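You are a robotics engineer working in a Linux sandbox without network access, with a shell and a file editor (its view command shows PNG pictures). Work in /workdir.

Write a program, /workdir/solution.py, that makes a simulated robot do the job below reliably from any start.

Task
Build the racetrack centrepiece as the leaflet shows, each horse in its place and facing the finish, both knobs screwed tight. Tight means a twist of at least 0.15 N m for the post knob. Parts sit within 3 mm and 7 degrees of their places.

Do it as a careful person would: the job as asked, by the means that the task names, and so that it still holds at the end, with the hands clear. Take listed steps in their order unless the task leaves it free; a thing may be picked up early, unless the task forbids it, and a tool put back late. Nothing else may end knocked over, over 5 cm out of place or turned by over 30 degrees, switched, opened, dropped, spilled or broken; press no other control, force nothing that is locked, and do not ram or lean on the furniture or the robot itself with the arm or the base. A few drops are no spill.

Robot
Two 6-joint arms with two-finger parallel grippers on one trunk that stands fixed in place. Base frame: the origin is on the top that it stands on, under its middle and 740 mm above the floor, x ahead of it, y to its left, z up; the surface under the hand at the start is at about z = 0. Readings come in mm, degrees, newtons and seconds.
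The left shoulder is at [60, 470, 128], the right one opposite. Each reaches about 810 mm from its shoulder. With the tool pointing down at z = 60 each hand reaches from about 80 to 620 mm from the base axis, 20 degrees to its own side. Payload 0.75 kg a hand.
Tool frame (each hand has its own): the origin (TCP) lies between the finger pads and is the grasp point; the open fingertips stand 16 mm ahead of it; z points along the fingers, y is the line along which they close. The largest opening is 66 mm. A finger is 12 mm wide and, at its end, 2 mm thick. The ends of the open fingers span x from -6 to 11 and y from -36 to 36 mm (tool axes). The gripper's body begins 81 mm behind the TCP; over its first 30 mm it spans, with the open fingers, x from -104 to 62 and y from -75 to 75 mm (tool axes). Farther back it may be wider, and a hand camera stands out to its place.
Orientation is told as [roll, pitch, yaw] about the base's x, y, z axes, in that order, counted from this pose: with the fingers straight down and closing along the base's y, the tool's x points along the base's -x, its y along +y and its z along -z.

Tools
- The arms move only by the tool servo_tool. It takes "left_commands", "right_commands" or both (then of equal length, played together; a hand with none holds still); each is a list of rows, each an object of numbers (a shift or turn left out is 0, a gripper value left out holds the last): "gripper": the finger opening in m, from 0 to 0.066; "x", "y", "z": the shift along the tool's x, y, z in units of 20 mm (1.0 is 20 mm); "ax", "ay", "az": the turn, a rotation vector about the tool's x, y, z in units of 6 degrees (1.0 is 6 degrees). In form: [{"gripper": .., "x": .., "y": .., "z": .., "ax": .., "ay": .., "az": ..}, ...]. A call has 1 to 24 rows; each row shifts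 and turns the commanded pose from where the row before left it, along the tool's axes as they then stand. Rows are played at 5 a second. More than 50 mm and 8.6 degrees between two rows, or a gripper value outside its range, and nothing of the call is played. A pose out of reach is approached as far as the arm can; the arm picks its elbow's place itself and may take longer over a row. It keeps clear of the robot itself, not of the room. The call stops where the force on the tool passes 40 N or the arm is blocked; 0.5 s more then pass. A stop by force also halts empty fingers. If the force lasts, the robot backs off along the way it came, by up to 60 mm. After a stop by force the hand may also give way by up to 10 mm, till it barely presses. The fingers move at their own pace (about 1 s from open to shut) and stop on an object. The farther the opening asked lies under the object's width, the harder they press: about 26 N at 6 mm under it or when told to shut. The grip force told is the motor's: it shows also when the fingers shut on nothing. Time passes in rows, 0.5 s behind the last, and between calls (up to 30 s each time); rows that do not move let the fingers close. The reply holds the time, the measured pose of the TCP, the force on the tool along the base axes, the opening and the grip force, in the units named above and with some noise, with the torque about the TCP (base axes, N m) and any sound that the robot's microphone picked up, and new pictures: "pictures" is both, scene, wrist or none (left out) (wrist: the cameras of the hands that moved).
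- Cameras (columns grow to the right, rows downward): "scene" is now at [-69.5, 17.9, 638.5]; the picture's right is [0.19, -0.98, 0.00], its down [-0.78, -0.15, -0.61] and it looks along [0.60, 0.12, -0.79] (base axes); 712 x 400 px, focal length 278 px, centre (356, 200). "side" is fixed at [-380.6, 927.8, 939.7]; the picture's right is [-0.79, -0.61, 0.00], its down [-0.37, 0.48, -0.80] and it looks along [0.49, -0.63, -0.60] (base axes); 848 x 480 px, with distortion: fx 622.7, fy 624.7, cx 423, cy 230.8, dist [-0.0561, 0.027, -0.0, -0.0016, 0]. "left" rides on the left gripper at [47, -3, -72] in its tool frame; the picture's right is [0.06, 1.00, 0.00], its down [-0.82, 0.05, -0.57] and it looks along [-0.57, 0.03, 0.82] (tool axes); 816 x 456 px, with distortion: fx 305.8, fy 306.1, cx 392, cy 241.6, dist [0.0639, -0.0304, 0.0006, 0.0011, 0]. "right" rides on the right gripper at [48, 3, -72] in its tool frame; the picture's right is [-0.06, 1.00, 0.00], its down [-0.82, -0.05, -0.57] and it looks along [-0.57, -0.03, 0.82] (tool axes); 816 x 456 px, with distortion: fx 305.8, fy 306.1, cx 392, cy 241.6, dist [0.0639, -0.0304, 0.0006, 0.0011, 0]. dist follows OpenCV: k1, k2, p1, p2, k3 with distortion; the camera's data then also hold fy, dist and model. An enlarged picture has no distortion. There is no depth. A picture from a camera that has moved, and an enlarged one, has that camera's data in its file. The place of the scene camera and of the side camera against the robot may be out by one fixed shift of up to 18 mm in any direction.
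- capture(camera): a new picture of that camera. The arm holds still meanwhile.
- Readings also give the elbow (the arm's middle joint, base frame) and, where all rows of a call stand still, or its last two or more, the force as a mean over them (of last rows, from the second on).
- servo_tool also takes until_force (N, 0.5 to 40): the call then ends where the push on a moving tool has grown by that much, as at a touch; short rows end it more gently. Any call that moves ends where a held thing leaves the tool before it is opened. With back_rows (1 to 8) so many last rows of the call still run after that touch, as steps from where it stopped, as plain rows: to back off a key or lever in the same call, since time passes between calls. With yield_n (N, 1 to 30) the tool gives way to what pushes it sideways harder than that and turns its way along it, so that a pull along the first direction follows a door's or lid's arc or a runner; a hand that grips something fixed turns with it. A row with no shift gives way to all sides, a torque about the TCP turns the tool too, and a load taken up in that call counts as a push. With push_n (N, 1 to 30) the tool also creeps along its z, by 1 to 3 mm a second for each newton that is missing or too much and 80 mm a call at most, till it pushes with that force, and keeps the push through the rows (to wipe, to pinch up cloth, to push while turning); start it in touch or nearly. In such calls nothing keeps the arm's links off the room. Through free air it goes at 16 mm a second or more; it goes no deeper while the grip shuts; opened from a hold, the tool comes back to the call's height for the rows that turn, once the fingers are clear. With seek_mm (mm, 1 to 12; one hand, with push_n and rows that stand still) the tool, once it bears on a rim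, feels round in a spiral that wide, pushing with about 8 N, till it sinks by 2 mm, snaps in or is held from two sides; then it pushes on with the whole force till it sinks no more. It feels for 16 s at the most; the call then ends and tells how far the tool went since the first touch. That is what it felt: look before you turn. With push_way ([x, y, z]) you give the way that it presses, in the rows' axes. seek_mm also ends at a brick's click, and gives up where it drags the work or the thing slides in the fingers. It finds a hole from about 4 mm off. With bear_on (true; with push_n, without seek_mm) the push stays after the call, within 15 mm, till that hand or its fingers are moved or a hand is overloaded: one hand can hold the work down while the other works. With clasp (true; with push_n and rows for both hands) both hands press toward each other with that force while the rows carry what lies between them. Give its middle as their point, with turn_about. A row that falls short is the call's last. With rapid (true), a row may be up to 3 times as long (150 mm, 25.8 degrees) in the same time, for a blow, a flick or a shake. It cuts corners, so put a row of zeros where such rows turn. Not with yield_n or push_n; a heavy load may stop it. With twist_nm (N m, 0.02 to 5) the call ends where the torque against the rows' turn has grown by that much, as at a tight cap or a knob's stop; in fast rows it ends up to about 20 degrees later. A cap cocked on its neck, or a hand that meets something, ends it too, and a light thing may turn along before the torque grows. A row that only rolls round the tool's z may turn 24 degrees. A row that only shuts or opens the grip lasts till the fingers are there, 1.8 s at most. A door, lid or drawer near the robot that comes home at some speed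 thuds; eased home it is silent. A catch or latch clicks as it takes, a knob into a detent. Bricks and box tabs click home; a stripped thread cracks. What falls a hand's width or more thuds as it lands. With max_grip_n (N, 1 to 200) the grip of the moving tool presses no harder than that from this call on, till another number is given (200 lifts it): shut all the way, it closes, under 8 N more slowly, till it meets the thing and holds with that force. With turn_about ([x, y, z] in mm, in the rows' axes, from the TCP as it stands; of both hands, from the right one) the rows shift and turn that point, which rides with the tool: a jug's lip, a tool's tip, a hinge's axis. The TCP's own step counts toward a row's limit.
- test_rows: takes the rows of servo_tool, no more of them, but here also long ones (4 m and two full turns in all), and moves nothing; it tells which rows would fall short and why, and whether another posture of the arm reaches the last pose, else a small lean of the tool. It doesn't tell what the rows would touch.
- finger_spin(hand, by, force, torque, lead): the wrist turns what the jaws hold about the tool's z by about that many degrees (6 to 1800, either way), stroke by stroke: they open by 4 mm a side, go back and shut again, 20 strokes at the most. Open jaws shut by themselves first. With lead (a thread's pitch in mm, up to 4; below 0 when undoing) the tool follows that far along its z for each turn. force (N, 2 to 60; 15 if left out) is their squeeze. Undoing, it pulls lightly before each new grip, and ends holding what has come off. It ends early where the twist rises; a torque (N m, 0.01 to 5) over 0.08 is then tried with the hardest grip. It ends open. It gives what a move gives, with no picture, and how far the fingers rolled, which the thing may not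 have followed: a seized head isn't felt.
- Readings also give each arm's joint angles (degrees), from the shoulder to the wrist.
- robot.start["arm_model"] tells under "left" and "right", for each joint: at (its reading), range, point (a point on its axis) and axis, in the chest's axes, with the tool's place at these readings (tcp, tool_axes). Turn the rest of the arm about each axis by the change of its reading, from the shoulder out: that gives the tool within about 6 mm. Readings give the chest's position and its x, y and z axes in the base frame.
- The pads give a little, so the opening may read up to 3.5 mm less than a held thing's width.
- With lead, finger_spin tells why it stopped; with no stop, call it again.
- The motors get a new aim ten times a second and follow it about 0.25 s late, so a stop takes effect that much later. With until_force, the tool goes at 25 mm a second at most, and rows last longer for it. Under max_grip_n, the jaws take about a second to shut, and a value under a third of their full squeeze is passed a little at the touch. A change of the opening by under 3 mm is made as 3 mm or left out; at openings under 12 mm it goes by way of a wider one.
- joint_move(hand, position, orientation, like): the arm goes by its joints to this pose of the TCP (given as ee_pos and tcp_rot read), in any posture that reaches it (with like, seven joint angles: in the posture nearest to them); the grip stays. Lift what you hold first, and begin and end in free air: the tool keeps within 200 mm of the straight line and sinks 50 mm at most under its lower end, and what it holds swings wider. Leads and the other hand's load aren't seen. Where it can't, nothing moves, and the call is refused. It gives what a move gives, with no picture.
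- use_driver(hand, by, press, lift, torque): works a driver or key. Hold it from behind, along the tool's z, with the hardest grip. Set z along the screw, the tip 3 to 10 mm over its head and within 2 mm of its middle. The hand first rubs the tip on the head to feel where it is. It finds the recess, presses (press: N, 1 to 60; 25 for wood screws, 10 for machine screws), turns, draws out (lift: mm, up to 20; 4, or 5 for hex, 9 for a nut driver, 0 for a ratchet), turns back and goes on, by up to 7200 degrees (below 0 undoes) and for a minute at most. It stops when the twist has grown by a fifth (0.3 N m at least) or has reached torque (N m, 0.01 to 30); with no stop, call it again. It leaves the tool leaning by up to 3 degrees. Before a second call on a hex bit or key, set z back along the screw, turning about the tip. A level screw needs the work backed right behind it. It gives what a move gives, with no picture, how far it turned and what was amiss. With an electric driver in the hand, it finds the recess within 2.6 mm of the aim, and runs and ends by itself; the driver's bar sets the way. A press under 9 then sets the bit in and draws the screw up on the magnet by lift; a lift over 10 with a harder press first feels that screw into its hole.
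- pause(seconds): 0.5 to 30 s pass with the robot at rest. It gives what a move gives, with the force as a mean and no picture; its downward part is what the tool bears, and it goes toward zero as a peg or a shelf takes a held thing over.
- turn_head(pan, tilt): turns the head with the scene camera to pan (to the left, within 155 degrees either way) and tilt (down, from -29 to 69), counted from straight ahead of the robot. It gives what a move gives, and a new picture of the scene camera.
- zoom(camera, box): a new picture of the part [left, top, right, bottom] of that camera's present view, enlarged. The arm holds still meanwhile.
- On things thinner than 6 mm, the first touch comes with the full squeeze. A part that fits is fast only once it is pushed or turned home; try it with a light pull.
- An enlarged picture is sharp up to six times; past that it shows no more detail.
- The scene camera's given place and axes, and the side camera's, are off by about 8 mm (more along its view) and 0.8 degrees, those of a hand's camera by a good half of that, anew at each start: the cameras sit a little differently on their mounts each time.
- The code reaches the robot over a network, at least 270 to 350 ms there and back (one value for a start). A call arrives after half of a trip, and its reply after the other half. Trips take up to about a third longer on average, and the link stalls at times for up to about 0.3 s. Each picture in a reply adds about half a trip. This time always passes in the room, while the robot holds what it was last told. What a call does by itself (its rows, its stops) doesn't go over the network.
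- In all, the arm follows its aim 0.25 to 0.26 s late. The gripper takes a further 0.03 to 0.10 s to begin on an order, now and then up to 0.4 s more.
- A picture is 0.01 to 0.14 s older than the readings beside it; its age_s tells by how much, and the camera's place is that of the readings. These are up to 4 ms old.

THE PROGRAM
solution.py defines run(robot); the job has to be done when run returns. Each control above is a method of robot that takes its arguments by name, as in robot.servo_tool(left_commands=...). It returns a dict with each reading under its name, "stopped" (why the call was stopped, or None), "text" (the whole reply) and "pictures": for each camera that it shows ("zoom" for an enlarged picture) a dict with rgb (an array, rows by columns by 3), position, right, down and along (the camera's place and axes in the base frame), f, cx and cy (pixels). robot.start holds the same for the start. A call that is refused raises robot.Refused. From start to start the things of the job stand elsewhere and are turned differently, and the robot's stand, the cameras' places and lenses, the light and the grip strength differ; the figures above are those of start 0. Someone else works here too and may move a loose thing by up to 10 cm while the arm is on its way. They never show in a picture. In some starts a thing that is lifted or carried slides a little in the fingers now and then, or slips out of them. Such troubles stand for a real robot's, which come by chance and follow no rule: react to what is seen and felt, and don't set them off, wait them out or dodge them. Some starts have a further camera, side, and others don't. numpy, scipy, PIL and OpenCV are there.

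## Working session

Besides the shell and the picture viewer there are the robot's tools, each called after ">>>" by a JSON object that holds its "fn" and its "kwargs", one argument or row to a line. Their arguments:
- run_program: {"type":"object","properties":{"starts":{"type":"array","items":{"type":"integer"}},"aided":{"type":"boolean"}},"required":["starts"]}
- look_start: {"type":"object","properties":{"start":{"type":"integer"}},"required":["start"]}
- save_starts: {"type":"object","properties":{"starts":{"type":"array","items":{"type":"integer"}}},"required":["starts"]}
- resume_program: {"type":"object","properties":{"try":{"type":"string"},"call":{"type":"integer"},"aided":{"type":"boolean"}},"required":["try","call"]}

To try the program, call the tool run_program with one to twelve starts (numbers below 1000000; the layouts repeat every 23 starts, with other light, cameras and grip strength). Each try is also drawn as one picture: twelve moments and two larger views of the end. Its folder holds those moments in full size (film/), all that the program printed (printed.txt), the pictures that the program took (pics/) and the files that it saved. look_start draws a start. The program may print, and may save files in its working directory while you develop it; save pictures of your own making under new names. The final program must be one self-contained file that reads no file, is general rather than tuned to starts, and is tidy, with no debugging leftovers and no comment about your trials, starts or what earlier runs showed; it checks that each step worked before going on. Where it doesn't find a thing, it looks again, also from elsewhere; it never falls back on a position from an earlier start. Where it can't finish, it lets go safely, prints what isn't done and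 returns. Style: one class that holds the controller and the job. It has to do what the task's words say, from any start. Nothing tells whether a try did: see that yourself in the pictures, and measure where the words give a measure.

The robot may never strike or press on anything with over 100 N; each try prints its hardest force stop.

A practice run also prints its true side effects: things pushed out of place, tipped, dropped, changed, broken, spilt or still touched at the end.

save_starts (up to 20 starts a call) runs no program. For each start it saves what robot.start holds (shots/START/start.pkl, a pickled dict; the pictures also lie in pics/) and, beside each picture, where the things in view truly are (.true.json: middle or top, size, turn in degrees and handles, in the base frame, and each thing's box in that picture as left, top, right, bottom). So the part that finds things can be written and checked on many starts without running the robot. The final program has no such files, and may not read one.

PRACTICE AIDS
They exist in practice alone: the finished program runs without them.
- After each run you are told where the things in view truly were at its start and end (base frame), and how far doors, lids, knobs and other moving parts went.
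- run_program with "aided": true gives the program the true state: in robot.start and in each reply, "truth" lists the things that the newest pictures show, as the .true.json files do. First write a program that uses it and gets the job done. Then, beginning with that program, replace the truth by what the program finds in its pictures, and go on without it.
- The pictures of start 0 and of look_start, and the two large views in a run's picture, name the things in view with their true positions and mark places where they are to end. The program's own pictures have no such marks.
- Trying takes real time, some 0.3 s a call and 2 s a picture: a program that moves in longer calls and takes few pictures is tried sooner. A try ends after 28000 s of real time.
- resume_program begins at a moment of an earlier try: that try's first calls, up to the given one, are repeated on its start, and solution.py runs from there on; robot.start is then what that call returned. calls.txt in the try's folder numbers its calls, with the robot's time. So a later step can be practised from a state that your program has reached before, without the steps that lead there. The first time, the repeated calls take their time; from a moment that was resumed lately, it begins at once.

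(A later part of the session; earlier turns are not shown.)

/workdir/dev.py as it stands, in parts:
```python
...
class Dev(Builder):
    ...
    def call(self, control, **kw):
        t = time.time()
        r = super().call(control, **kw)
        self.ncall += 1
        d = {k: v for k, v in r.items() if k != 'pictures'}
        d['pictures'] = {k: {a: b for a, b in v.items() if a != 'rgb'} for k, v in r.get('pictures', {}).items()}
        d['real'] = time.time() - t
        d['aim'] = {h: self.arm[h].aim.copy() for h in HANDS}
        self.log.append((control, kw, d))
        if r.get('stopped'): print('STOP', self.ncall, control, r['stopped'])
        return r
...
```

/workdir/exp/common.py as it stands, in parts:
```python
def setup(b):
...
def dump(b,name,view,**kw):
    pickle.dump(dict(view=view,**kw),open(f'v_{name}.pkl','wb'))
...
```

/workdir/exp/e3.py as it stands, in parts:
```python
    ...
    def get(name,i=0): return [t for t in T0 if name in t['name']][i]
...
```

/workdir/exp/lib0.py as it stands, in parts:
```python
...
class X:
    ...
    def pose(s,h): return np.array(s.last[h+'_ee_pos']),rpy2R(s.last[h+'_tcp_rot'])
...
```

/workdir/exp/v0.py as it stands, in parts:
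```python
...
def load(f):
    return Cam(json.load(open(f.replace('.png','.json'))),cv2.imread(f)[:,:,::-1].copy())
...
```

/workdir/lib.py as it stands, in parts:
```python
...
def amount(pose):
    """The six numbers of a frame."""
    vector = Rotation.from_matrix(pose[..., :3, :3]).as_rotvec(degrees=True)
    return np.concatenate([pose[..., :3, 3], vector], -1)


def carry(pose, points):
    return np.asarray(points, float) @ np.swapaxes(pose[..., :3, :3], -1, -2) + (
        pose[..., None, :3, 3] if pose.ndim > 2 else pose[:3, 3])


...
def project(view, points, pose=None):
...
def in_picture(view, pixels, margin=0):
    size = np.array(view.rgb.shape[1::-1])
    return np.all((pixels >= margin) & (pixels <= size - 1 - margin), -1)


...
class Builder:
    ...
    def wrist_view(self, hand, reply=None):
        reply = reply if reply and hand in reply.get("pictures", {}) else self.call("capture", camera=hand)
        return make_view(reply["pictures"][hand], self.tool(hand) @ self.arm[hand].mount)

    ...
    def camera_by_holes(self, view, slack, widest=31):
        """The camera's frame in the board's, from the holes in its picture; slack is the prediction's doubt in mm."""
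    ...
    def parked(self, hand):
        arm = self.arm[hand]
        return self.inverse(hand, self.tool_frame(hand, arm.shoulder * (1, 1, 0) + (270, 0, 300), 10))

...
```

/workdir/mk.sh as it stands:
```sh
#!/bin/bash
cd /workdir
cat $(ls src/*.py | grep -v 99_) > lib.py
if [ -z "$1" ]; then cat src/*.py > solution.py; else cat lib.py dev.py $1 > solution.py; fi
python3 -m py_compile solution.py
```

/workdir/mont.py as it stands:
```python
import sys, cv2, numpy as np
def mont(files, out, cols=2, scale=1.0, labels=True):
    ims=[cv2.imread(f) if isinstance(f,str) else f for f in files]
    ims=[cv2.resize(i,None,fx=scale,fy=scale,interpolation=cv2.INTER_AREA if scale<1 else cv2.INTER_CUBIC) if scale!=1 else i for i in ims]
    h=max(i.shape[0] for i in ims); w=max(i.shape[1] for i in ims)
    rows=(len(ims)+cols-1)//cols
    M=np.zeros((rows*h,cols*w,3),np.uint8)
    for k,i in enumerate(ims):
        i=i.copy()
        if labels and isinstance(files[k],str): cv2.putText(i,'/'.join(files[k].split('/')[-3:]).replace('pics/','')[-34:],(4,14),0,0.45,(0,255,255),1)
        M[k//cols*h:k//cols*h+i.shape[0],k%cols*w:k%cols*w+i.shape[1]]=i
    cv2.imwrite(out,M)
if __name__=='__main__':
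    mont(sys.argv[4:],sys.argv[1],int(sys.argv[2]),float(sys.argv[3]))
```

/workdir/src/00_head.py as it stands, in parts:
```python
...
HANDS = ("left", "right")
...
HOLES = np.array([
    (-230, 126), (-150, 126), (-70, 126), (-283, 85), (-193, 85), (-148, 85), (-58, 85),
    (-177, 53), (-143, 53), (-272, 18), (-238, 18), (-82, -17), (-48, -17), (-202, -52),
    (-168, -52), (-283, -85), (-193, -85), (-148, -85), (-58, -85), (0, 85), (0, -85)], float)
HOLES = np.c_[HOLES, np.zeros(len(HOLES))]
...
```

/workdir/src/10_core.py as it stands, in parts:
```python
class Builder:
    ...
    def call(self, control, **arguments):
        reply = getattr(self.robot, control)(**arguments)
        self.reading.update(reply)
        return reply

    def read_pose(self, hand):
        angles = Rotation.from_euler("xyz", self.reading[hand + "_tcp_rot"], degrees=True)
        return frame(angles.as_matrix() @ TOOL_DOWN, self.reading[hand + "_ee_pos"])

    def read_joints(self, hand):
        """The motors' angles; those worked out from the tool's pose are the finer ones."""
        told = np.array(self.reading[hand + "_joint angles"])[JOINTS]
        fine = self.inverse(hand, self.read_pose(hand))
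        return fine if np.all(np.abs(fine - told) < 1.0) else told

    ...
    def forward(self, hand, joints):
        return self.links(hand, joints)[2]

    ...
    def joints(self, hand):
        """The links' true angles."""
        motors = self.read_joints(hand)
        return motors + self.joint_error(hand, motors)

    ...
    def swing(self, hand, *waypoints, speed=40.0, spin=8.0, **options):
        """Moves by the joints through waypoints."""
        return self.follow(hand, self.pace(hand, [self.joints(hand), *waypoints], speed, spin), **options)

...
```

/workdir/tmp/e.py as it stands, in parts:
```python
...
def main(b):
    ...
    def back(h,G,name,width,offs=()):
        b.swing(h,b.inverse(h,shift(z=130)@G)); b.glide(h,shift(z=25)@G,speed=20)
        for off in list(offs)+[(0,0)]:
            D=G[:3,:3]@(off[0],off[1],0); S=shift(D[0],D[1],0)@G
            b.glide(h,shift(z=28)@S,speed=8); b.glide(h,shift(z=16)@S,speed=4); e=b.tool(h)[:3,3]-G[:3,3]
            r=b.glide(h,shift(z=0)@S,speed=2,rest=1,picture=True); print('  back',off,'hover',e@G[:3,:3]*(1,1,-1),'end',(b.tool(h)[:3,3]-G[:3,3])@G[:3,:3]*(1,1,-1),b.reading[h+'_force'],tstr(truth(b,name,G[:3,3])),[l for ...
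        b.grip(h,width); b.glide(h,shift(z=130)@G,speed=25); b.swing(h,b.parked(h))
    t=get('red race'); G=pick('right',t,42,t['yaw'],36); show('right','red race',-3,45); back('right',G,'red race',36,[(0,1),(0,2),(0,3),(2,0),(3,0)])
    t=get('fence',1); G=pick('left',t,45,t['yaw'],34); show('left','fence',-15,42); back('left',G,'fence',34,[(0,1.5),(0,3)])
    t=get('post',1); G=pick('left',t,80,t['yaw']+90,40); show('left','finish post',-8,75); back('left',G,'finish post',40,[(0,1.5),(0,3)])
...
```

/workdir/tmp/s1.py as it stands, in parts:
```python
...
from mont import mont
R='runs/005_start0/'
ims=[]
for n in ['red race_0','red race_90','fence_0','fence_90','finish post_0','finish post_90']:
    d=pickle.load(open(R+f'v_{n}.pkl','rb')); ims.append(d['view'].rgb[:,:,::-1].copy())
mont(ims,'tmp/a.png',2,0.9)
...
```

View /workdir/tmp/a.png

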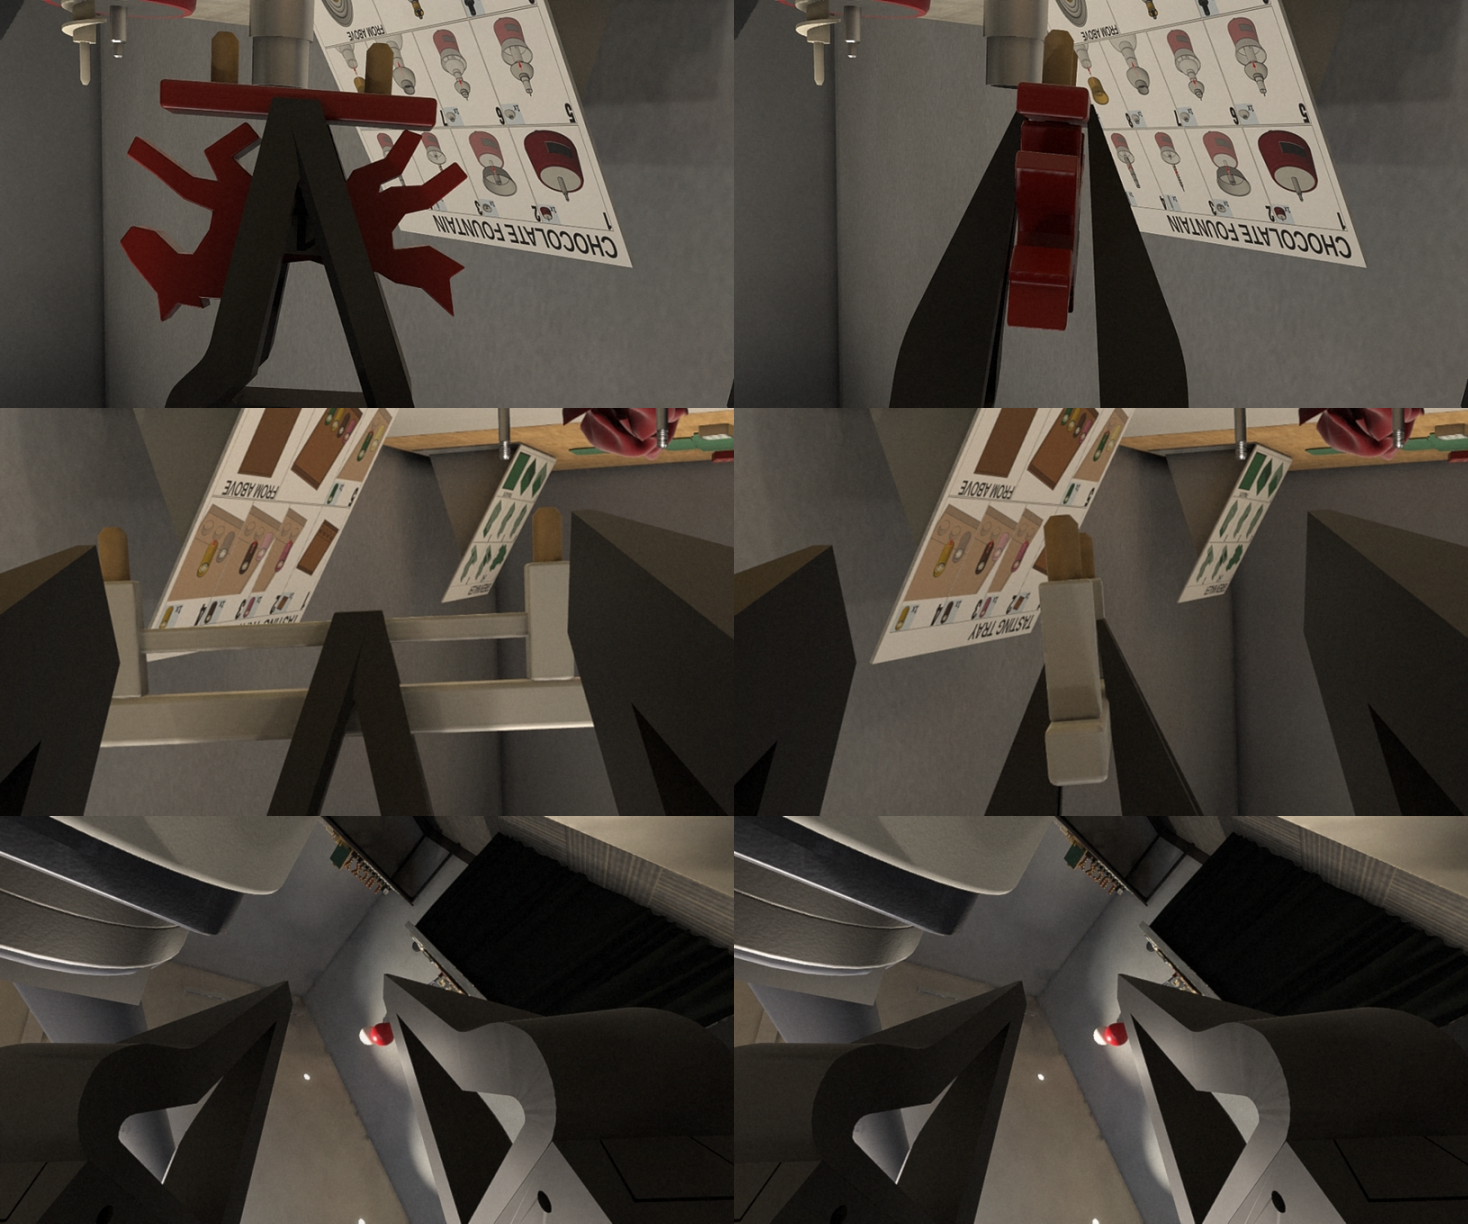

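View /workdir/tmp/b.png

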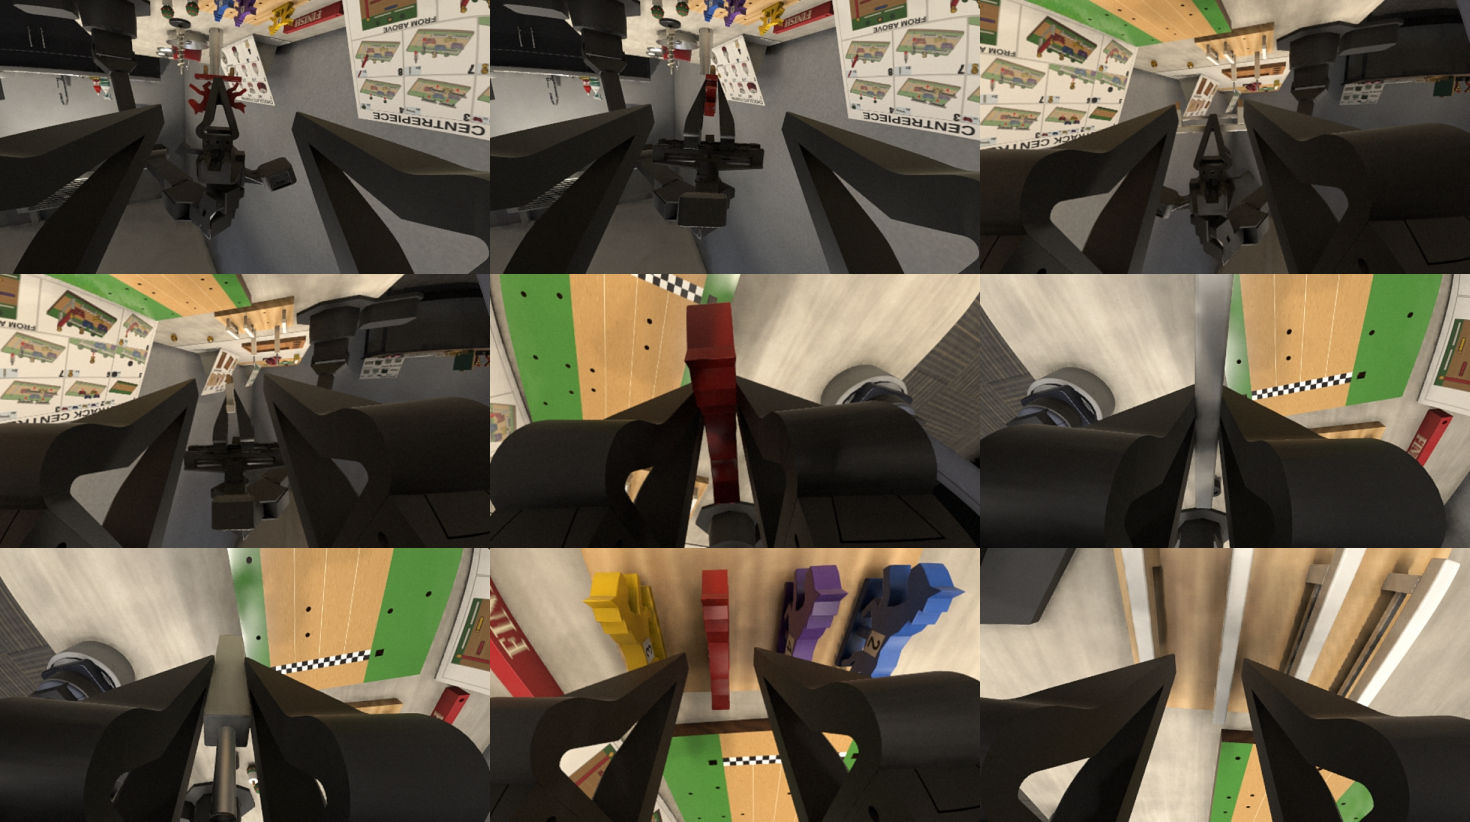

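```bash
cd /workdir; cat > tmp/l1.py <<'EOF'
import sys,pickle,numpy as np
np.set_printoptions(precision=1,suppress=True,linewidth=200)
log=pickle.load(open(sys.argv[1]+'/log.pkl','rb'))
h=sys.argv[2]
for i in range(int(sys.argv[3]),int(sys.argv[4])+1):
    c,kw,d=log[i-1]
    if h+'_commands' not in kw and kw.get('hand')!=h: continue
    print(i,c,len(kw.get(h+'_commands',[])),'t',d['t'],'aim',d['aim'][h],'q',np.array(d[h+'_joint angles'])[[0,1,3,4,5,6]],'p',d[h+'_ee_pos'],'F',d[h+'_force'],(d['stopped'] or '')[:30], [l for l in d['text'].split('\n') if ':' not in l or 'ound' in l])
EOF
python3 tmp/l1.py runs/005_start0 right 60 129
```

```text
60 servo_tool 2 t 145.3 aim [ 37.2  17.9 101.5  -0.3  59.1 -45.8] q [ 37.4  18.  101.4  -0.5  59.5 -46.1] p [390.5, -219.1, 47.8] F [1.0, 0.2, 2.1]  []
61 servo_tool 9 t 148.0 aim [ 37.2  19.4 102.7  -0.8  56.5 -45.8] q [ 37.3  19.4 102.3  -0.5  57.2 -45.9] p [391.1, -219.6, 34.5] F [-0.9, 1.2, 16.0]  []
62 servo_tool 6 t 150.2 aim [ 36.7  15.   99.   -0.8  62.2 -47.1] q [ 36.9  17.3  99.9  -0.9  62.1 -47.1] p [394.2, -222.7, 59.9] F [-0.5, -0.6, -3.8]  []
63 servo_tool 2 t 151.4 aim [ 37.1  18.1 101.3  -0.4  59.2 -46.3] q [ 37.   18.2 101.2  -0.5  59.7 -46.6] p [392.7, -221.7, 47.6] F [-0.2, -0.3, 2.0]  []
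64 servo_tool 9 t 154.1 aim [ 36.7  19.5 102.4  -0.9  56.6 -47. ] q [ 37.1  19.5 102.   -0.8  57.5 -47. ] p [392.4, -221.1, 34.4] F [-3.4, 0.4, 13.0]  []
65 servo_tool 6 t 156.3 aim [ 36.6  14.9  99.2  -0.4  62.1 -46.4] q [ 36.8  17.5  99.8  -0.5  62.1 -46.7] p [393.6, -222.2, 58.9] F [-0.5, 0.3, -5.1]  []
66 servo_tool 2 t 157.5 aim [ 36.6  18.  101.5  -0.9  59.1 -47.2] q [ 36.6  18.4 100.9  -0.7  59.6 -47.3] p [395.8, -223.5, 47.3] F [1.1, 1.2, 2.4]  []
67 servo_tool 9 t 160.2 aim [ 37.   19.4 102.6  -0.4  56.5 -46.4] q [ 36.7  18.6 101.9  -0.9  57.5 -46.5] p [395.8, -222.3, 41.4] F [-1.5, -2.5, 17.9]  []
68 servo_tool 5 t 162.2 aim [ 37.3  15.3  98.7  -0.4  62.3 -46.4] q [ 37.2  17.7  99.5  -0.6  61.9 -46.2] p [394.1, -218.8, 59.1] F [-0.5, -0.6, -3.7]  []
69 servo_tool 2 t 163.4 aim [ 36.9  18.3 101.   -0.4  59.3 -46.9] q [ 37.   18.6 100.6  -0.5  59.8 -46.8] p [394.2, -219.5, 47.6] F [1.3, 0.1, 2.0]  []
70 servo_tool 9 t 166.1 aim [ 37.3  19.8 102.1  -0.8  56.7 -46. ] q [ 37.2  19.7 101.7  -0.7  57.6 -46.2] p [393.2, -219.8, 34.2] F [-2.5, -1.0, 14.7]  []
71 servo_tool 1 t 167.7 aim [ 37.3  19.8 102.1  -0.8  56.7 -46. ] q [ 37.5  19.7 101.7  -0.8  57.2 -46.1] p [393.1, -217.5, 34.6] F [-0.7, 0.7, 10.9]  []
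72 servo_tool 8 t 170.2 aim [ 36.9   9.5  86.7  -0.3  80.1 -47. ] q [ 37.   11.8  87.4  -0.6  80.1 -46.9] p [395.1, -219.9, 161.7] F [0.3, 0.3, -3.6]  []
73 servo_tool 13 t 173.6 aim [  1.  -24.4 100.3   0.   91.    1.8] q [  1.2 -22.7  99.8   0.   91.1   1.5] p [332.5, -464.6, 299.7] F [4.5, 0.0, 3.4]  []
85 servo_tool 24 t 201.3 aim [  71.9  -29.1  147.1 -180.5    6.7  181.8] q [ 71.8 -30.6 146.9  23.8  -6.  -22.7] p [178.6, -136.6, 212.6] F [-0.1, -1.4, 1.2]  []
86 servo_tool 3 t 203.2 aim [  71.9  -29.1  147.1 -180.5    6.7  181.8] q [ 71.9 -29.3 147.2  -2.   -6.5   3.4] p [169.9, -131.3, 205.6] F [-0.6, 1.0, 3.8]  []
94 servo_tool 14 t 213.4 aim [  1.  -22.4  99.    0.   91.    1. ] q [ 67.5 -28.9 144.8  -9.5  -0.7  10.1] p [196.6, -139.3, 203.7] F [-1.0, -4.7, -1.6]  []
120 servo_tool 24 t 270.6 aim [  71.9  -29.9  146.1 -180.5    4.9 -179. ] q [ 99.5  30.2 141.3 -20.1 -85.7 -36.7] p [-78.9, -53.4, 73.2] F [-2.3, 4.1, 0.9] stopped in row 12 (right hand) []
128 servo_tool 24 t 280.8 aim [  1.  -24.4  99.    0.   91.    1.8] q [ 97.8  32.  139.3 -26.3 -89.1 -35.6] p [-86.9, -53.8, 78.6] F [2.7, -5.7, 10.9] stopped in row 3 (right hand): []
```

```bash
cd /workdir; python3 - <<'EOF'
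import pickle,collections,re
log=pickle.load(open('runs/005_start0/log.pkl','rb'))
print(log[93][2]['text'][:700]); 
C=collections.Counter()
for c,kw,d in log:
    for l in d['text'].split('\n'):
        k=l.split(':')[0]
        if not re.match(r'(left|right)_|chest|head|t$',k): C[(c,re.sub(r'[-\d.]+','#',l)[:230])]+=1
for k,v in C.most_common(25): print(v,k)
EOF
cat > tmp/s2.py <<'EOF'
import sys,pickle,cv2; sys.path.insert(0,'.')
from lib import *
from mont import mont
R='runs/005_start0/'
def ortho(v,M,ax,xr,zr,s,off=0,gain=2.2,grid=10):
    U,V=np.meshgrid(np.arange(xr[0],xr[1],1/s),np.arange(zr[0],zr[1],1/s))
    P=np.zeros(U.shape+(3,)); P[...,ax]=U; P[...,2]=V; P[...,1-ax]=off
    uv=project(v,carry(M,P.reshape(-1,3))).reshape(U.shape+(2,)).astype(np.float32)
    im=cv2.remap(v.rgb[:,:,::-1],uv,None,cv2.INTER_CUBIC); im=(255*np.clip(im/255*gain,0,1)**0.7).astype(np.uint8).copy()
    for x in range(int(np.ceil(xr[0]/grid))*grid,int(xr[1]),grid):
        X=int((x-xr[0])*s); im[:,X]=im[:,X]*0.6+np.array([100,100,0]); cv2.putText(im,str(x),(X+1,10),0,.33,(0,255,255),1)
    for z in range(int(np.ceil(zr[0]/grid))*grid,int(zr[1]),grid):
        Z=int((z-zr[0])*s); im[Z]=im[Z]*0.6+np.array([100,100,0]); cv2.putText(im,str(z),(1,Z-1),0,.33,(0,255,255),1)
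    return im
if __name__=='__main__':
    L=lambda n:pickle.load(open(R+f'v_{n}.pkl','rb'))
    a,b=L('red race_0'),L('red race_90')
    print(carry(inv(a['tool']),a['view'].pose[:3,3]),carry(inv(b['tool']),b['view'].pose[:3,3]))
    mont([ortho(a['full'],a['tool'],0,(-130,90),(-230,50),3.2,grid=20),ortho(b['full'],b['tool'],1,(-110,110),(-230,50),3.2,grid=20)],'tmp/a.png',2)
EOF
python3 tmp/s2.py
```

```text
t: 213.4
left_ee_pos: [240.3, 54.5, 216.1]
left_tcp_rot: [-5.4, -0.1, -108.7]
left_force: [0.6, -2.1, -1.6]
left_torque: [0.09, -0.03, -0.01]
left_gripper_width: 6.1
left_finger_force: 25.7
left_joint angles: [64.8, 21.9, 0.0, 62.2, 4.0, 99.6, -43.4]
left_elbow: [130.9, 318.9, 384.0]
right_ee_pos: [196.6, -139.3, 203.7]
right_tcp_rot: [1.5, -64.8, 66.0]
right_force: [-1.0, -4.7, -1.6]
right_torque: [0.03, -0.03, 0.05]
right_gripper_width: 35.8
right_finger_force: 0.0
right_joint angles: [67.5, -28.9, 0.0, 144.8, -9.5, -0.7, 10.1]
right_elbow: [23.9, -555.9, 419.0]
right hand out of reach, approached as far as the arm can: row 2 (row 2: the arm can't take that pose from this posture; short by
288 ('servo_tool', "right joints allow a turn about the tool's z of: [#, #]")
284 ('servo_tool', 'stops so far: #, the hardest at # N')
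97 ('servo_tool', "left joints allow a turn about the tool's z of: [#, #]")
48 ('servo_tool', "right hand out of reach, approached as far as the arm can: row # (row #: the arm would meet the robot's body; short by # mm and # degrees)")
36 ('servo_tool', 'right hand out of reach, approached as far as the arm can: row # (row #: joint # at its end (# is at the shoulder); short by # mm and # degrees)')
18 ('capture', 'taken')
18 ('servo_tool', 'right hand out of reach, approached as far as the arm can: row # (row #: joint #, # at its end (# is at the shoulder); short by # mm and # degrees)')
12 ('zoom', '# times; it has an f, cx and cy of its own')
5 ('servo_tool', 'stopped in row # (right hand): the force on the tool passed its limit at # N (the readings are from after the stop); the commanded pose is now the measured one')
3 ('servo_tool', "right hand out of reach, approached as far as the arm can: row # (row #: the arm can't take that pose from this posture; short by # mm and # degrees)")
1 ('servo_tool', 'the right wrist leant on something, up to # N')
1 ('servo_tool', 'stopped in row # (right hand): the arm was blocked; the commanded pose is now the measured one')
1 ('servo_tool', 'stopped in row # (left hand): the force on the tool passed its limit at # N (the readings are from after the stop); the commanded pose is now the measured one')
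[  0.41435341 256.45151199   0.69133571] [-253.3231293     3.00571143    5.07462512]
```

View /workdir/tmp/a.png

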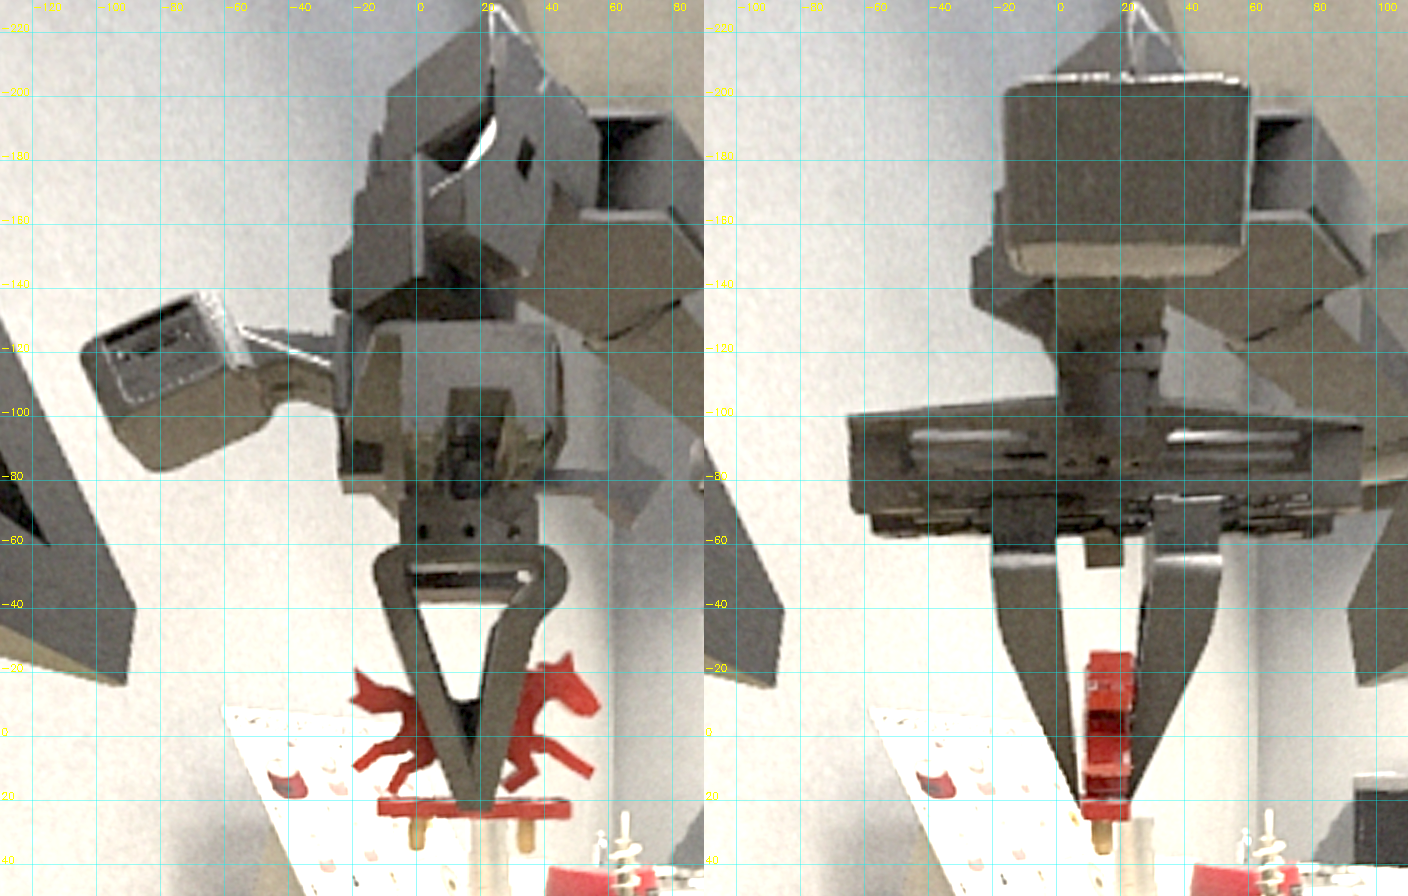

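```bash
cd /workdir; python3 tmp/l1.py runs/005_start0 left 36 50 | cut -c1-260; cat > tmp/s3.py <<'EOF'
import sys,pickle,cv2; sys.path.insert(0,'.')
from lib import *
np.set_printoptions(precision=1,suppress=True,linewidth=200)
R='runs/005_start0/'
for n in ('red race_0','red race_90','fence_0'):
    d=pickle.load(open(R+f'v_{n}.pkl','rb')); v=d['full']
    print(n,'cal',project(v,d['tool'][:3,3]),'told',project(v,d['tool'][:3,3],v.told),'truth',project(v,d['truth']['centre']),d['truth'].get('box'),amount(inv(v.told)@v.pose),v.pose[:3,3])
EOF
python3 tmp/s3.py
```

```text
40 servo_tool 24 t 108.9 aim [  68.3  -30.1  144.8 -176.     8.6  179.3] q [  68.2  -30.8  144.9 -168.2    8.8  171.8] p [201.1, 134.4, 241.1] F [-0.2, 0.4, 2.8]  []
41 servo_tool 2 t 110.2 aim [  68.3  -30.1  144.8 -176.     8.6  179.3] q [  68.3  -30.3  144.9 -173.3    8.7  176.9] p [198.2, 132.5, 237.1] F [0.1, 0.2, 1.2]  []
49 servo_tool 24 t 124.7 aim [ -2.7 -22.1  98.5   4.5  96.7  -1.5] q [ -1.4 -22.8 100.5   0.1  94.3   2.8] p [319.4, 476.2, 293.7] F [-3.1, -0.6, -5.2]  []
50 servo_tool 2 t 125.9 aim [ -2.7 -22.1  98.5   4.5  96.7  -1.5] q [ -3.  -22.4  99.2   4.3  96.6  -1.5] p [316.2, 468.6, 298.6] F [-4.5, -0.7, -4.9]  []
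red race_0 cal [384.8 160.5] told [352.5 129.6] truth [378.  161.6] None [-8.5 -5.7 -1.2  3.7 -4.4  1.7] [154.3 200.7 206.7]
red race_90 cal [387.3 160.7] told [355.  129.8] truth [384.3 161.9] None [-8.5 -5.7 -1.2  3.7 -4.4  1.7] [154.3 200.7 206.7]
fence_0 cal [390.8 206.6] told [381.3 195.8] truth [392.  192.5] None [-4.   0.5 -0.8  2.1 -0.7 -1.5] [ 145.2 -212.2  188.1]
```

```bash
cd /workdir
python3 - <<'EOF'
s=open('/workdir/src/10_core.py').read()
s=s.replace('''        self.reading.update(reply)
        return reply
''','''        self.reading.update(reply)
        if "the commanded pose is now the measured one" in reply["text"]:
            for hand in HANDS:
                if hand + "_commands" in arguments or arguments.get("hand") == hand:
                    self.arm[hand].command, self.arm[hand].aim = self.read_pose(hand), self.read_joints(hand)
        return reply
''')
open('/workdir/src/10_core.py','w').write(s)
s=open('/workdir/dev.py').read()
s=s.replace("""        if r.get('stopped')""","""        for l in r['text'].split('\\n'):
            if 'out of reach' in l or 'leant' in l or 'sound' in l.lower(): print('NOTE', self.ncall, l[:200])
        if r.get('stopped')""")
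open('/workdir/dev.py','w').write(s)
EOF
cat > exp/e4.py <<'EOF'
def main(b):
    setup(b)
    rng=np.random.default_rng(1); D=[]
    holes=carry(b.board,HOLES)
    body=np.array([(0,0,16),(-104,21,-100),(-104,-21,-100),(-80,0,-80),(-70,0,-140),(62,0,-72),(0,75,-70),(0,-75,-70),(0,0,-200),(0,36,16),(0,-36,16)],float)
    for h in HANDS:
        v=b.wrist_view(h); Q=[]
        def safe(q):
            P=carry(inv(b.board),carry(b.forward(h,q),body).reshape(-1,3))
            return (P[:,2]>110).all() and (P[:,1]<150).all() and (P[:,1]>-230).all() and ((P[:,0]>-330)|(P[:,2]>170)).all() and ((P[:,0]<300)|(P[:,2]>230)).all()
        while len(Q)<22:
            q=rng.uniform([20,-20,35,-85,22,-165],[80,55,140,85,118,165]); G=b.forward(h,q)
            if not safe(q) or G[2,3]>270 or G[2,2]>-0.2: continue
            C=G@b.arm[h].mount; px=project(v,holes,C); L=carry(inv(C),holes)
            ok=in_picture(v,px,15)&(L[:,2]>50)&((px[:,1]<170)|(abs(px[:,0]-388)<95))&(norm(L,axis=1)<420)
            if ok.sum()<13: continue
            if len(Q)%2 and q[4]>55: continue
            Q.append(q)
        Q=np.array(Q); cur=b.joints(h); first=True
        while len(Q):
            k=np.argmin(np.abs((Q-cur)*(2,2,2,1,1,1)).max(1)); q=Q[k]; Q=np.delete(Q,k,0)
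            if not first and not all(safe(x) for x in np.linspace(cur,q,12)):
                mid=(cur+q)/2+(0,-14,0,0,0,0); way=[mid,q]
            else: way=[(cur+q)/2+(0,-10,0,0,0,0),q] if first else [q]
            first=False
            t=b.reading['t']; r=b.swing(h,*way,rest=2,picture=True); cur=q
            v=b.wrist_view(h,r); c=b.camera_by_holes(v,40)
            if c is not None:
                D.append((h,b.read_joints(h),c,b.arm[h].aim.copy())); print(h,q.round(),amount(inv(v.pose)@b.board@c).round(1),(b.arm[h].aim-b.read_joints(h)).round(1),round(b.reading['t']-t,1))
        b.swing(h,(cur+b.parked(h))/2+(0,-10,0,0,0,0),b.parked(h))
    pickle.dump(D,open('wide.pkl','wb'))
EOF
cat exp/common.py exp/e4.py > tmp/e.py; ./mk.sh tmp/e.py
```

```text
(no output)
```

>>> {"fn": "run_program", "kwargs": {
  "starts": [0,2,5,8]
}}

```text
start 0: the program ran to its end; ended at 240 s after 77 calls; force stops 0; side effects: none; picture: runs/006_start0/film.png
truly, at the start (base frame, mm): track fence middle [202.0, 368.0, 30.0], turned -93.0 degrees; track fence middle [252.0, 365.0, 30.0], turned -93.0 degrees; track fence middle [302.0, 362.0, 30.0], turned -93.0 degrees; track fence middle [352.0, 359.0, 30.0], turned -93.0 degrees; red racehorse middle [397.0, -226.0, 38.0], turned -96.0 degrees; blue racehorse middle [298.0, -215.0, 38.0], turned -96.0 degrees; yellow racehorse middle [447.0, -232.0, 38.0], turned -96.0 degrees; purple racehorse middle [348.0, -221.0, 38.0], turned -96.0 degrees; finish post middle [233.0, 467.0, 73.0], turned -93.0 degrees; finish post middle [313.0, 462.0, 73.0], turned -93.0 degrees; finish banner middle [566.0, -274.0, 13.0], turned 85.0 degrees; rose bush middle [253.0, -305.0, 26.0], turned -115.0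 degrees; rose bush middle [200.0, -360.0, 26.0], turned -3.0 degrees; podium middle [151.0, -272.0, 16.0], turned -160.0 degrees; gold trophy middle [654.0, 333.0, 21.0], turned 103.0 degrees; post knob middle [506.0, 542.0, 12.0], turned 87.0 degrees
truly, at the end (base frame, mm): track fence middle [202.0, 368.0, 30.0], turned -93.0 degrees; track fence middle [252.0, 365.0, 30.0], turned -93.0 degrees; track fence middle [302.0, 362.0, 30.0], turned -93.0 degrees; track fence middle [352.0, 359.0, 30.0], turned -93.0 degrees; red racehorse middle [397.0, -226.0, 38.0], turned -96.0 degrees; blue racehorse middle [298.0, -215.0, 38.0], turned -96.0 degrees; yellow racehorse middle [447.0, -232.0, 38.0], turned -96.0 degrees; purple racehorse middle [348.0, -221.0, 38.0], turned -96.0 degrees; finish post middle [233.0, 467.0, 73.0], turned -93.0 degrees; finish post middle [313.0, 462.0, 73.0], turned -93.0 degrees; finish banner middle [566.0, -274.0, 13.0], turned 85.0 degrees; rose bush middle [253.0, -305.0, 26.0], turned -115.0 degrees; rose bush middle [200.0, -360.0, 26.0], turned -3.0 degrees; podium middle [151.0, -272.0, 16.0], turned -160.0 degrees; gold trophy middle [654.0, 333.0, 21.0], turned 103.0 degrees; post knob middle [506.0, 542.0, 12.0], turned 87.0 degrees

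start 2: the program ran to its end; ended at 238 s after 74 calls; force stops 0; side effects: none; picture: runs/006_start2/film.png
truly, at the start (base frame, mm): track fence middle [232.0, 270.0, 30.0], turned -92.0 degrees; track fence middle [282.0, 268.0, 30.0], turned -92.0 degrees; track fence middle [332.0, 267.0, 30.0], turned -92.0 degrees; track fence middle [382.0, 265.0, 30.0], turned -92.0 degrees; red racehorse middle [384.0, -281.0, 38.0], turned -96.0 degrees; blue racehorse middle [285.0, -271.0, 38.0], turned -96.0 degrees; yellow racehorse middle [434.0, -286.0, 38.0], turned -96.0 degrees; purple racehorse middle [335.0, -276.0, 38.0], turned -96.0 degrees; finish post middle [260.0, 369.0, 73.0], turned -92.0 degrees; finish post middle [340.0, 367.0, 73.0], turned -92.0 degrees; finish banner middle [573.0, -340.0, 13.0], turned 62.0 degrees; rose bush middle [122.0, -220.0, 26.0], turned 47.0 degrees; rose bush middle [414.0, -501.0, 26.0], turned 170.0 degrees; podium middle [46.0, -282.0, 16.0], turned -98.0 degrees; gold trophy middle [358.0, 455.0, 21.0], turned 6.0 degrees; post knob middle [467.0, 342.0, 12.0], turned 91.0 degrees
truly, at the end (base frame, mm): track fence middle [232.0, 270.0, 30.0], turned -92.0 degrees; track fence middle [282.0, 268.0, 30.0], turned -92.0 degrees; track fence middle [332.0, 267.0, 30.0], turned -92.0 degrees; track fence middle [382.0, 265.0, 30.0], turned -92.0 degrees; red racehorse middle [384.0, -281.0, 38.0], turned -96.0 degrees; blue racehorse middle [285.0, -271.0, 38.0], turned -96.0 degrees; yellow racehorse middle [434.0, -286.0, 38.0], turned -96.0 degrees; purple racehorse middle [335.0, -276.0, 38.0], turned -96.0 degrees; finish post middle [260.0, 369.0, 73.0], turned -92.0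 degrees; finish post middle [340.0, 367.0, 73.0], turned -92.0 degrees; finish banner middle [573.0, -340.0, 13.0], turned 62.0 degrees; rose bush middle [122.0, -220.0, 26.0], turned 47.0 degrees; rose bush middle [414.0, -501.0, 26.0], turned 170.0 degrees; podium middle [46.0, -282.0, 16.0], turned -98.0 degrees; gold trophy middle [358.0, 455.0, 21.0], turned 6.0 degrees; post knob middle [467.0, 342.0, 12.0], turned 91.0 degrees

start 5: the program ran to its end; ended at 238 s after 74 calls; force stops 0; side effects: none; picture: runs/006_start5/film.png
truly, at the start (base frame, mm): track fence middle [202.0, 335.0, 30.0], turned -106.0 degrees; track fence middle [250.0, 321.0, 30.0], turned -106.0 degrees; track fence middle [298.0, 307.0, 30.0], turned -106.0 degrees; track fence middle [346.0, 293.0, 30.0], turned -106.0 degrees; red racehorse middle [313.0, -299.0, 38.0], turned -90.0 degrees; blue racehorse middle [213.0, -299.0, 38.0], turned -90.0 degrees; yellow racehorse middle [363.0, -299.0, 38.0], turned -90.0 degrees; purple racehorse middle [263.0, -299.0, 38.0], turned -90.0 degrees; finish post middle [255.0, 424.0, 73.0], turned -106.0 degrees; finish post middle [331.0, 401.0, 73.0], turned -106.0 degrees; finish banner middle [552.0, -362.0, 13.0], turned -103.0 degrees; rose bush middle [125.0, -138.0, 26.0], turned -33.0 degrees; rose bush middle [405.0, -520.0, 26.0], turned -171.0 degrees; podium middle [358.0, -404.0, 23.0], turned -90.0 degrees; gold trophy middle [459.0, 402.0, 21.0], turned -102.0 degrees; post knob middle [574.0, 405.0, 12.0], turned -146.0 degrees
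truly, at the end (base frame, mm): track fence middle [202.0, 335.0, 30.0], turned -106.0 degrees; track fence middle [250.0, 321.0, 30.0], turned -106.0 degrees; track fence middle [298.0, 307.0, 30.0], turned -106.0 degrees; track fence middle [346.0, 293.0, 30.0], turned -106.0 degrees; red racehorse middle [313.0, -299.0, 38.0], turned -90.0 degrees; blue racehorse middle [213.0, -299.0, 38.0], turned -90.0 degrees; yellow racehorse middle [363.0, -299.0, 38.0], turned -90.0 degrees; purple racehorse middle [263.0, -299.0, 38.0], turned -90.0 degrees; finish post middle [255.0, 424.0, 73.0], turned -106.0 degrees; finish post middle [331.0, 401.0, 73.0], turned -106.0 degrees; finish banner middle [552.0, -362.0, 13.0], turned -103.0 degrees; rose bush middle [125.0, -138.0, 26.0], turned -33.0 degrees; rose bush middle [405.0, -520.0, 26.0], turned -171.0 degrees; podium middle [358.0, -404.0, 23.0], turned -90.0 degrees; gold trophy middle [459.0, 402.0, 21.0], turned -102.0 degrees; post knob middle [574.0, 405.0, 12.0], turned -146.0 degrees

start 8: the program ran to its end; ended at 242 s after 77 calls; force stops 0; side effects: none; picture: runs/006_start8/film.png
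truly, at the start (base frame, mm): track fence middle [187.0, 357.0, 30.0], turned -95.0 degrees; track fence middle [237.0, 353.0, 30.0], turned -95.0 degrees; track fence middle [286.0, 349.0, 30.0], turned -95.0 degrees; track fence middle [336.0, 345.0, 30.0], turned -95.0 degrees; red racehorse middle [265.0, -225.0, 38.0], turned -86.0 degrees; blue racehorse middle [165.0, -233.0, 38.0], turned -86.0 degrees; yellow racehorse middle [315.0, -221.0, 38.0], turned -86.0 degrees; purple racehorse middle [215.0, -229.0, 38.0], turned -86.0 degrees; finish post middle [220.0, 454.0, 73.0], turned -95.0 degrees; finish post middle [299.0, 448.0, 73.0], turned -95.0 degrees; finish banner middle [511.0, -332.0, 13.0], turned 6.0 degrees; rose bush middle [548.0, -262.0, 26.0], turned 149.0 degrees; rose bush middle [138.0, -330.0, 26.0], turned 32.0 degrees; podium middle [464.0, -223.0, 16.0], turned -118.0 degrees; gold trophy middle [415.0, 321.0, 21.0], turned -156.0 degrees; post knob middle [203.0, 542.0, 12.0], turned -66.0 degrees
truly, at the end (base frame, mm): track fence middle [187.0, 357.0, 30.0], turned -95.0 degrees; track fence middle [237.0, 353.0, 30.0], turned -95.0 degrees; track fence middle [286.0, 349.0, 30.0], turned -95.0 degrees; track fence middle [336.0, 345.0, 30.0], turned -95.0 degrees; red racehorse middle [265.0, -225.0, 38.0], turned -86.0 degrees; blue racehorse middle [165.0, -233.0, 38.0], turned -86.0 degrees; yellow racehorse middle [315.0, -221.0, 38.0], turned -86.0 degrees; purple racehorse middle [215.0, -229.0, 38.0], turned -86.0 degrees; finish post middle [220.0, 454.0, 73.0], turned -95.0 degrees; finish post middle [299.0, 448.0, 73.0], turned -95.0 degrees; finish banner middle [511.0, -332.0, 13.0], turned 6.0 degrees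; rose bush middle [548.0, -262.0, 26.0], turned 149.0 degrees; rose bush middle [138.0, -330.0, 26.0], turned 32.0 degrees; podium middle [464.0, -223.0, 16.0], turned -118.0 degrees; gold trophy middle [415.0, 321.0, 21.0], turned -156.0 degrees; post knob middle [203.0, 542.0, 12.0], turned -66.0 degrees
```

```bash
cd /workdir; tail -qn1 runs/006*/log.txt; grep -h "NOTE\|STOP" runs/006*/log.txt | head; cut -c1-170 runs/006_start0/log.txt | head -32
```

```text
real 201 cpu 10
real 207 cpu 10
real 196 cpu 10
real 205 cpu 10
left jm [ 0.25  0.15 -0.09 -0.28  0.04  0.43] 2.9
right jm [-0.01  0.48 -0.38 -0.02  0.2   0.09] 6.0
15 board [347.2  -67.84  19.38  -0.    -0.   -94.03]
[[ 2.47  0.49 -0.48 -4.27 -3.06  1.12  2.27 -0.19  4.13  0.31  0.16  0.06  0.11  0.11 -0.05]
 [-1.1   0.83 -1.04  0.19  2.53 -1.32  2.82  3.12 -2.25 -0.45  0.07 -0.01 -0.19  0.2   0.05]]
rms 0.6534569007868056
CHECKPOINT cal call 28 t 80.0
left [ 23.  -5. 103.  37.  78. -59.] [-0.5 -1.   0.7  0.2  0.1  0.3] [ 0.1  0.2 -0.2  0.4 -0.1 -0.3] 5.2
left [  48.   -4.  107.  -13.   47. -114.] [ 0.   0.4  0.6 -0.1 -0.1 -0.1] [ 0.1  0.1 -0.3 -0.2 -0.1 -0.1] 4.7
left [ 56. -15. 117. -24.  52. -85.] [ 0.2  0.4  0.3 -0.1 -0.1 -0.1] [ 0.3 -1.6  0.2 -0.3  0.   0.4] 2.4
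left [ 70. -15. 122. -57.  58. -60.] [ 0.3  0.3  0.4 -0.1 -0.1 -0.2] [-0.  -1.  -0.1 -0.2  0.1 -0.1] 2.5
left [ 59.   1. 103. -30.  64.  12.] [-0.2  0.  -0.2  0.   0.  -0. ] [-0.1 -0.1 -0.8 -0.2 -0.1  0.1] 4.5
left [ 51. -16. 119.  15.  72.  34.] [-0.5 -0.8  0.7 -0.1 -0.1 -0. ] [-0.3 -1.3  0.1  0.3  0.1 -0.1] 3.5
left [ 38.  -9. 121.  44.  48.  19.] [ 0.5 -1.2  0.2 -0.1  0.   0.2] [-0.2  0.1  0.1  0.6 -0.2 -0.3] 3.3
left [ 46.  -8. 123.  79.  28.  68.] [ 2.2  0.4  0.3 -0.  -0.2  0.2] [ 0.1 -0.   0.1  0.5 -0.2  0.3] 3.9
left [ 34.  -4. 106.  46.  49.  75.] [ 2.1 -0.3  0.5 -0.2 -0.2  0.2] [ 0.   0.3 -1.1  0.   0.2 -0. ] 2.5
left [47.  2. 94. 22. 51. 91.] [ 1.6 -1.4  0.4 -0.3 -0.2  0.1] [ 0.3  0.2 -1.1 -0.2  0.1  0.3] 2.0
left [ 50.   2. 105.  32.  38. 120.] [ 1.4 -0.4  0.3 -0.2 -0.2  0.2] [ 0.  -1.8 -0.   0.2 -0.2  0.1] 2.9
left [ 47.   3. 111.  10.  23. 127.] [ 1.6  0.1  0.1 -0.  -0.   0.2] [-0.2  0.1 -0.2 -0.3 -0.3  0. ] 2.5
left [ 68. -15. 112. -18.  47. 109.] [-0.  -0.1 -0.  -0.   0.1 -0.1] [ 0.4 -1.6 -1.  -0.6  0.1  0.1] 3.5
left [ 50. -19. 126.  14.  39. 113.] [ 1.4 -0.5 -0.   0.1 -0.2  0.1] [-0.5 -1.3 -0.2  0.5  0.  -0.4] 3.1
left [ 56.  -8. 118.  24.  31.  79.] [ 0.6 -0.3  0.1  0.1 -0.1  0. ] [ 0.1  0.1 -1.2 -0.2 -0.   0.2] 2.7
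left [ 25. -10. 114.  35.  40. 108.] [ 2.5 -0.5 -0.  -0.2 -0.4  0.2] [-0.  -1.5 -1.1  0.1  0.   0.5] 3.4
left [ 42.  -2.  86.   6.  82. 109.] [ 1.7 -0.8  0.7 -0.3 -0.2 -0.1] [ 0.3  0.4 -1.4 -0.1  0.5  0.2] 3.1
left [ 71.  22.  55. -26. 104.  42.] [ 1.1  0.1  0.3  0.1 -0.1 -0.2] [ 0.1  0.1 -1.3 -0.3  0.2 -0.3] 4.5
left [ 45.  28.  61.  16. 114.  34.] [-0.2  0.3  0.2 -0.1  0.1  0. ] [-0.  -0.2 -0.3  0.2  0.1  0. ] 3.3
left [38. 15. 81. 19. 88. 10.] [-0.  -0.2 -0.1 -0.1  0.2  0.2] [-0.1 -2.1 -0.2  0.2 -0.4 -0. ] 2.6
left [ 39.  26.  61.  10.  96. -70.] [ 0.  -0.1  0.   0.1 -0.  -0. ] [ 0.1  0.1 -1.5  0.1  0.5 -0.2] 4.1
left [  67.   32.   50.  -25.  103. -153.] [ 0.4 -0.9 -0.6 -0.3  0.  -0. ] [ 0.2 -0.1 -1.1 -0.5  0.2 -0.5] 4.7
right [ 38.  13.  86.  23.  55. -32.] [ 0.8 -0.7 -0.2 -0.1  0.   0. ] [ 0.  -0.3 -0.7  0.5 -0.1 -0.4] 5.2
right [ 60.  18.  77.   7.  79. -29.] [ 0.1 -0.2  0.1 -0.  -0.   0. ] [ 0.2 -0.  -1.1  0.   0.1  0.2] 2.9
right [ 59.  25.  62. -12.  83. -62.] [ 0.5  0.1  0.3 -0.  -0.  -0.1] [-0.1 -0.3 -0.6 -0.3 -0.1 -0.1] 2.9
```

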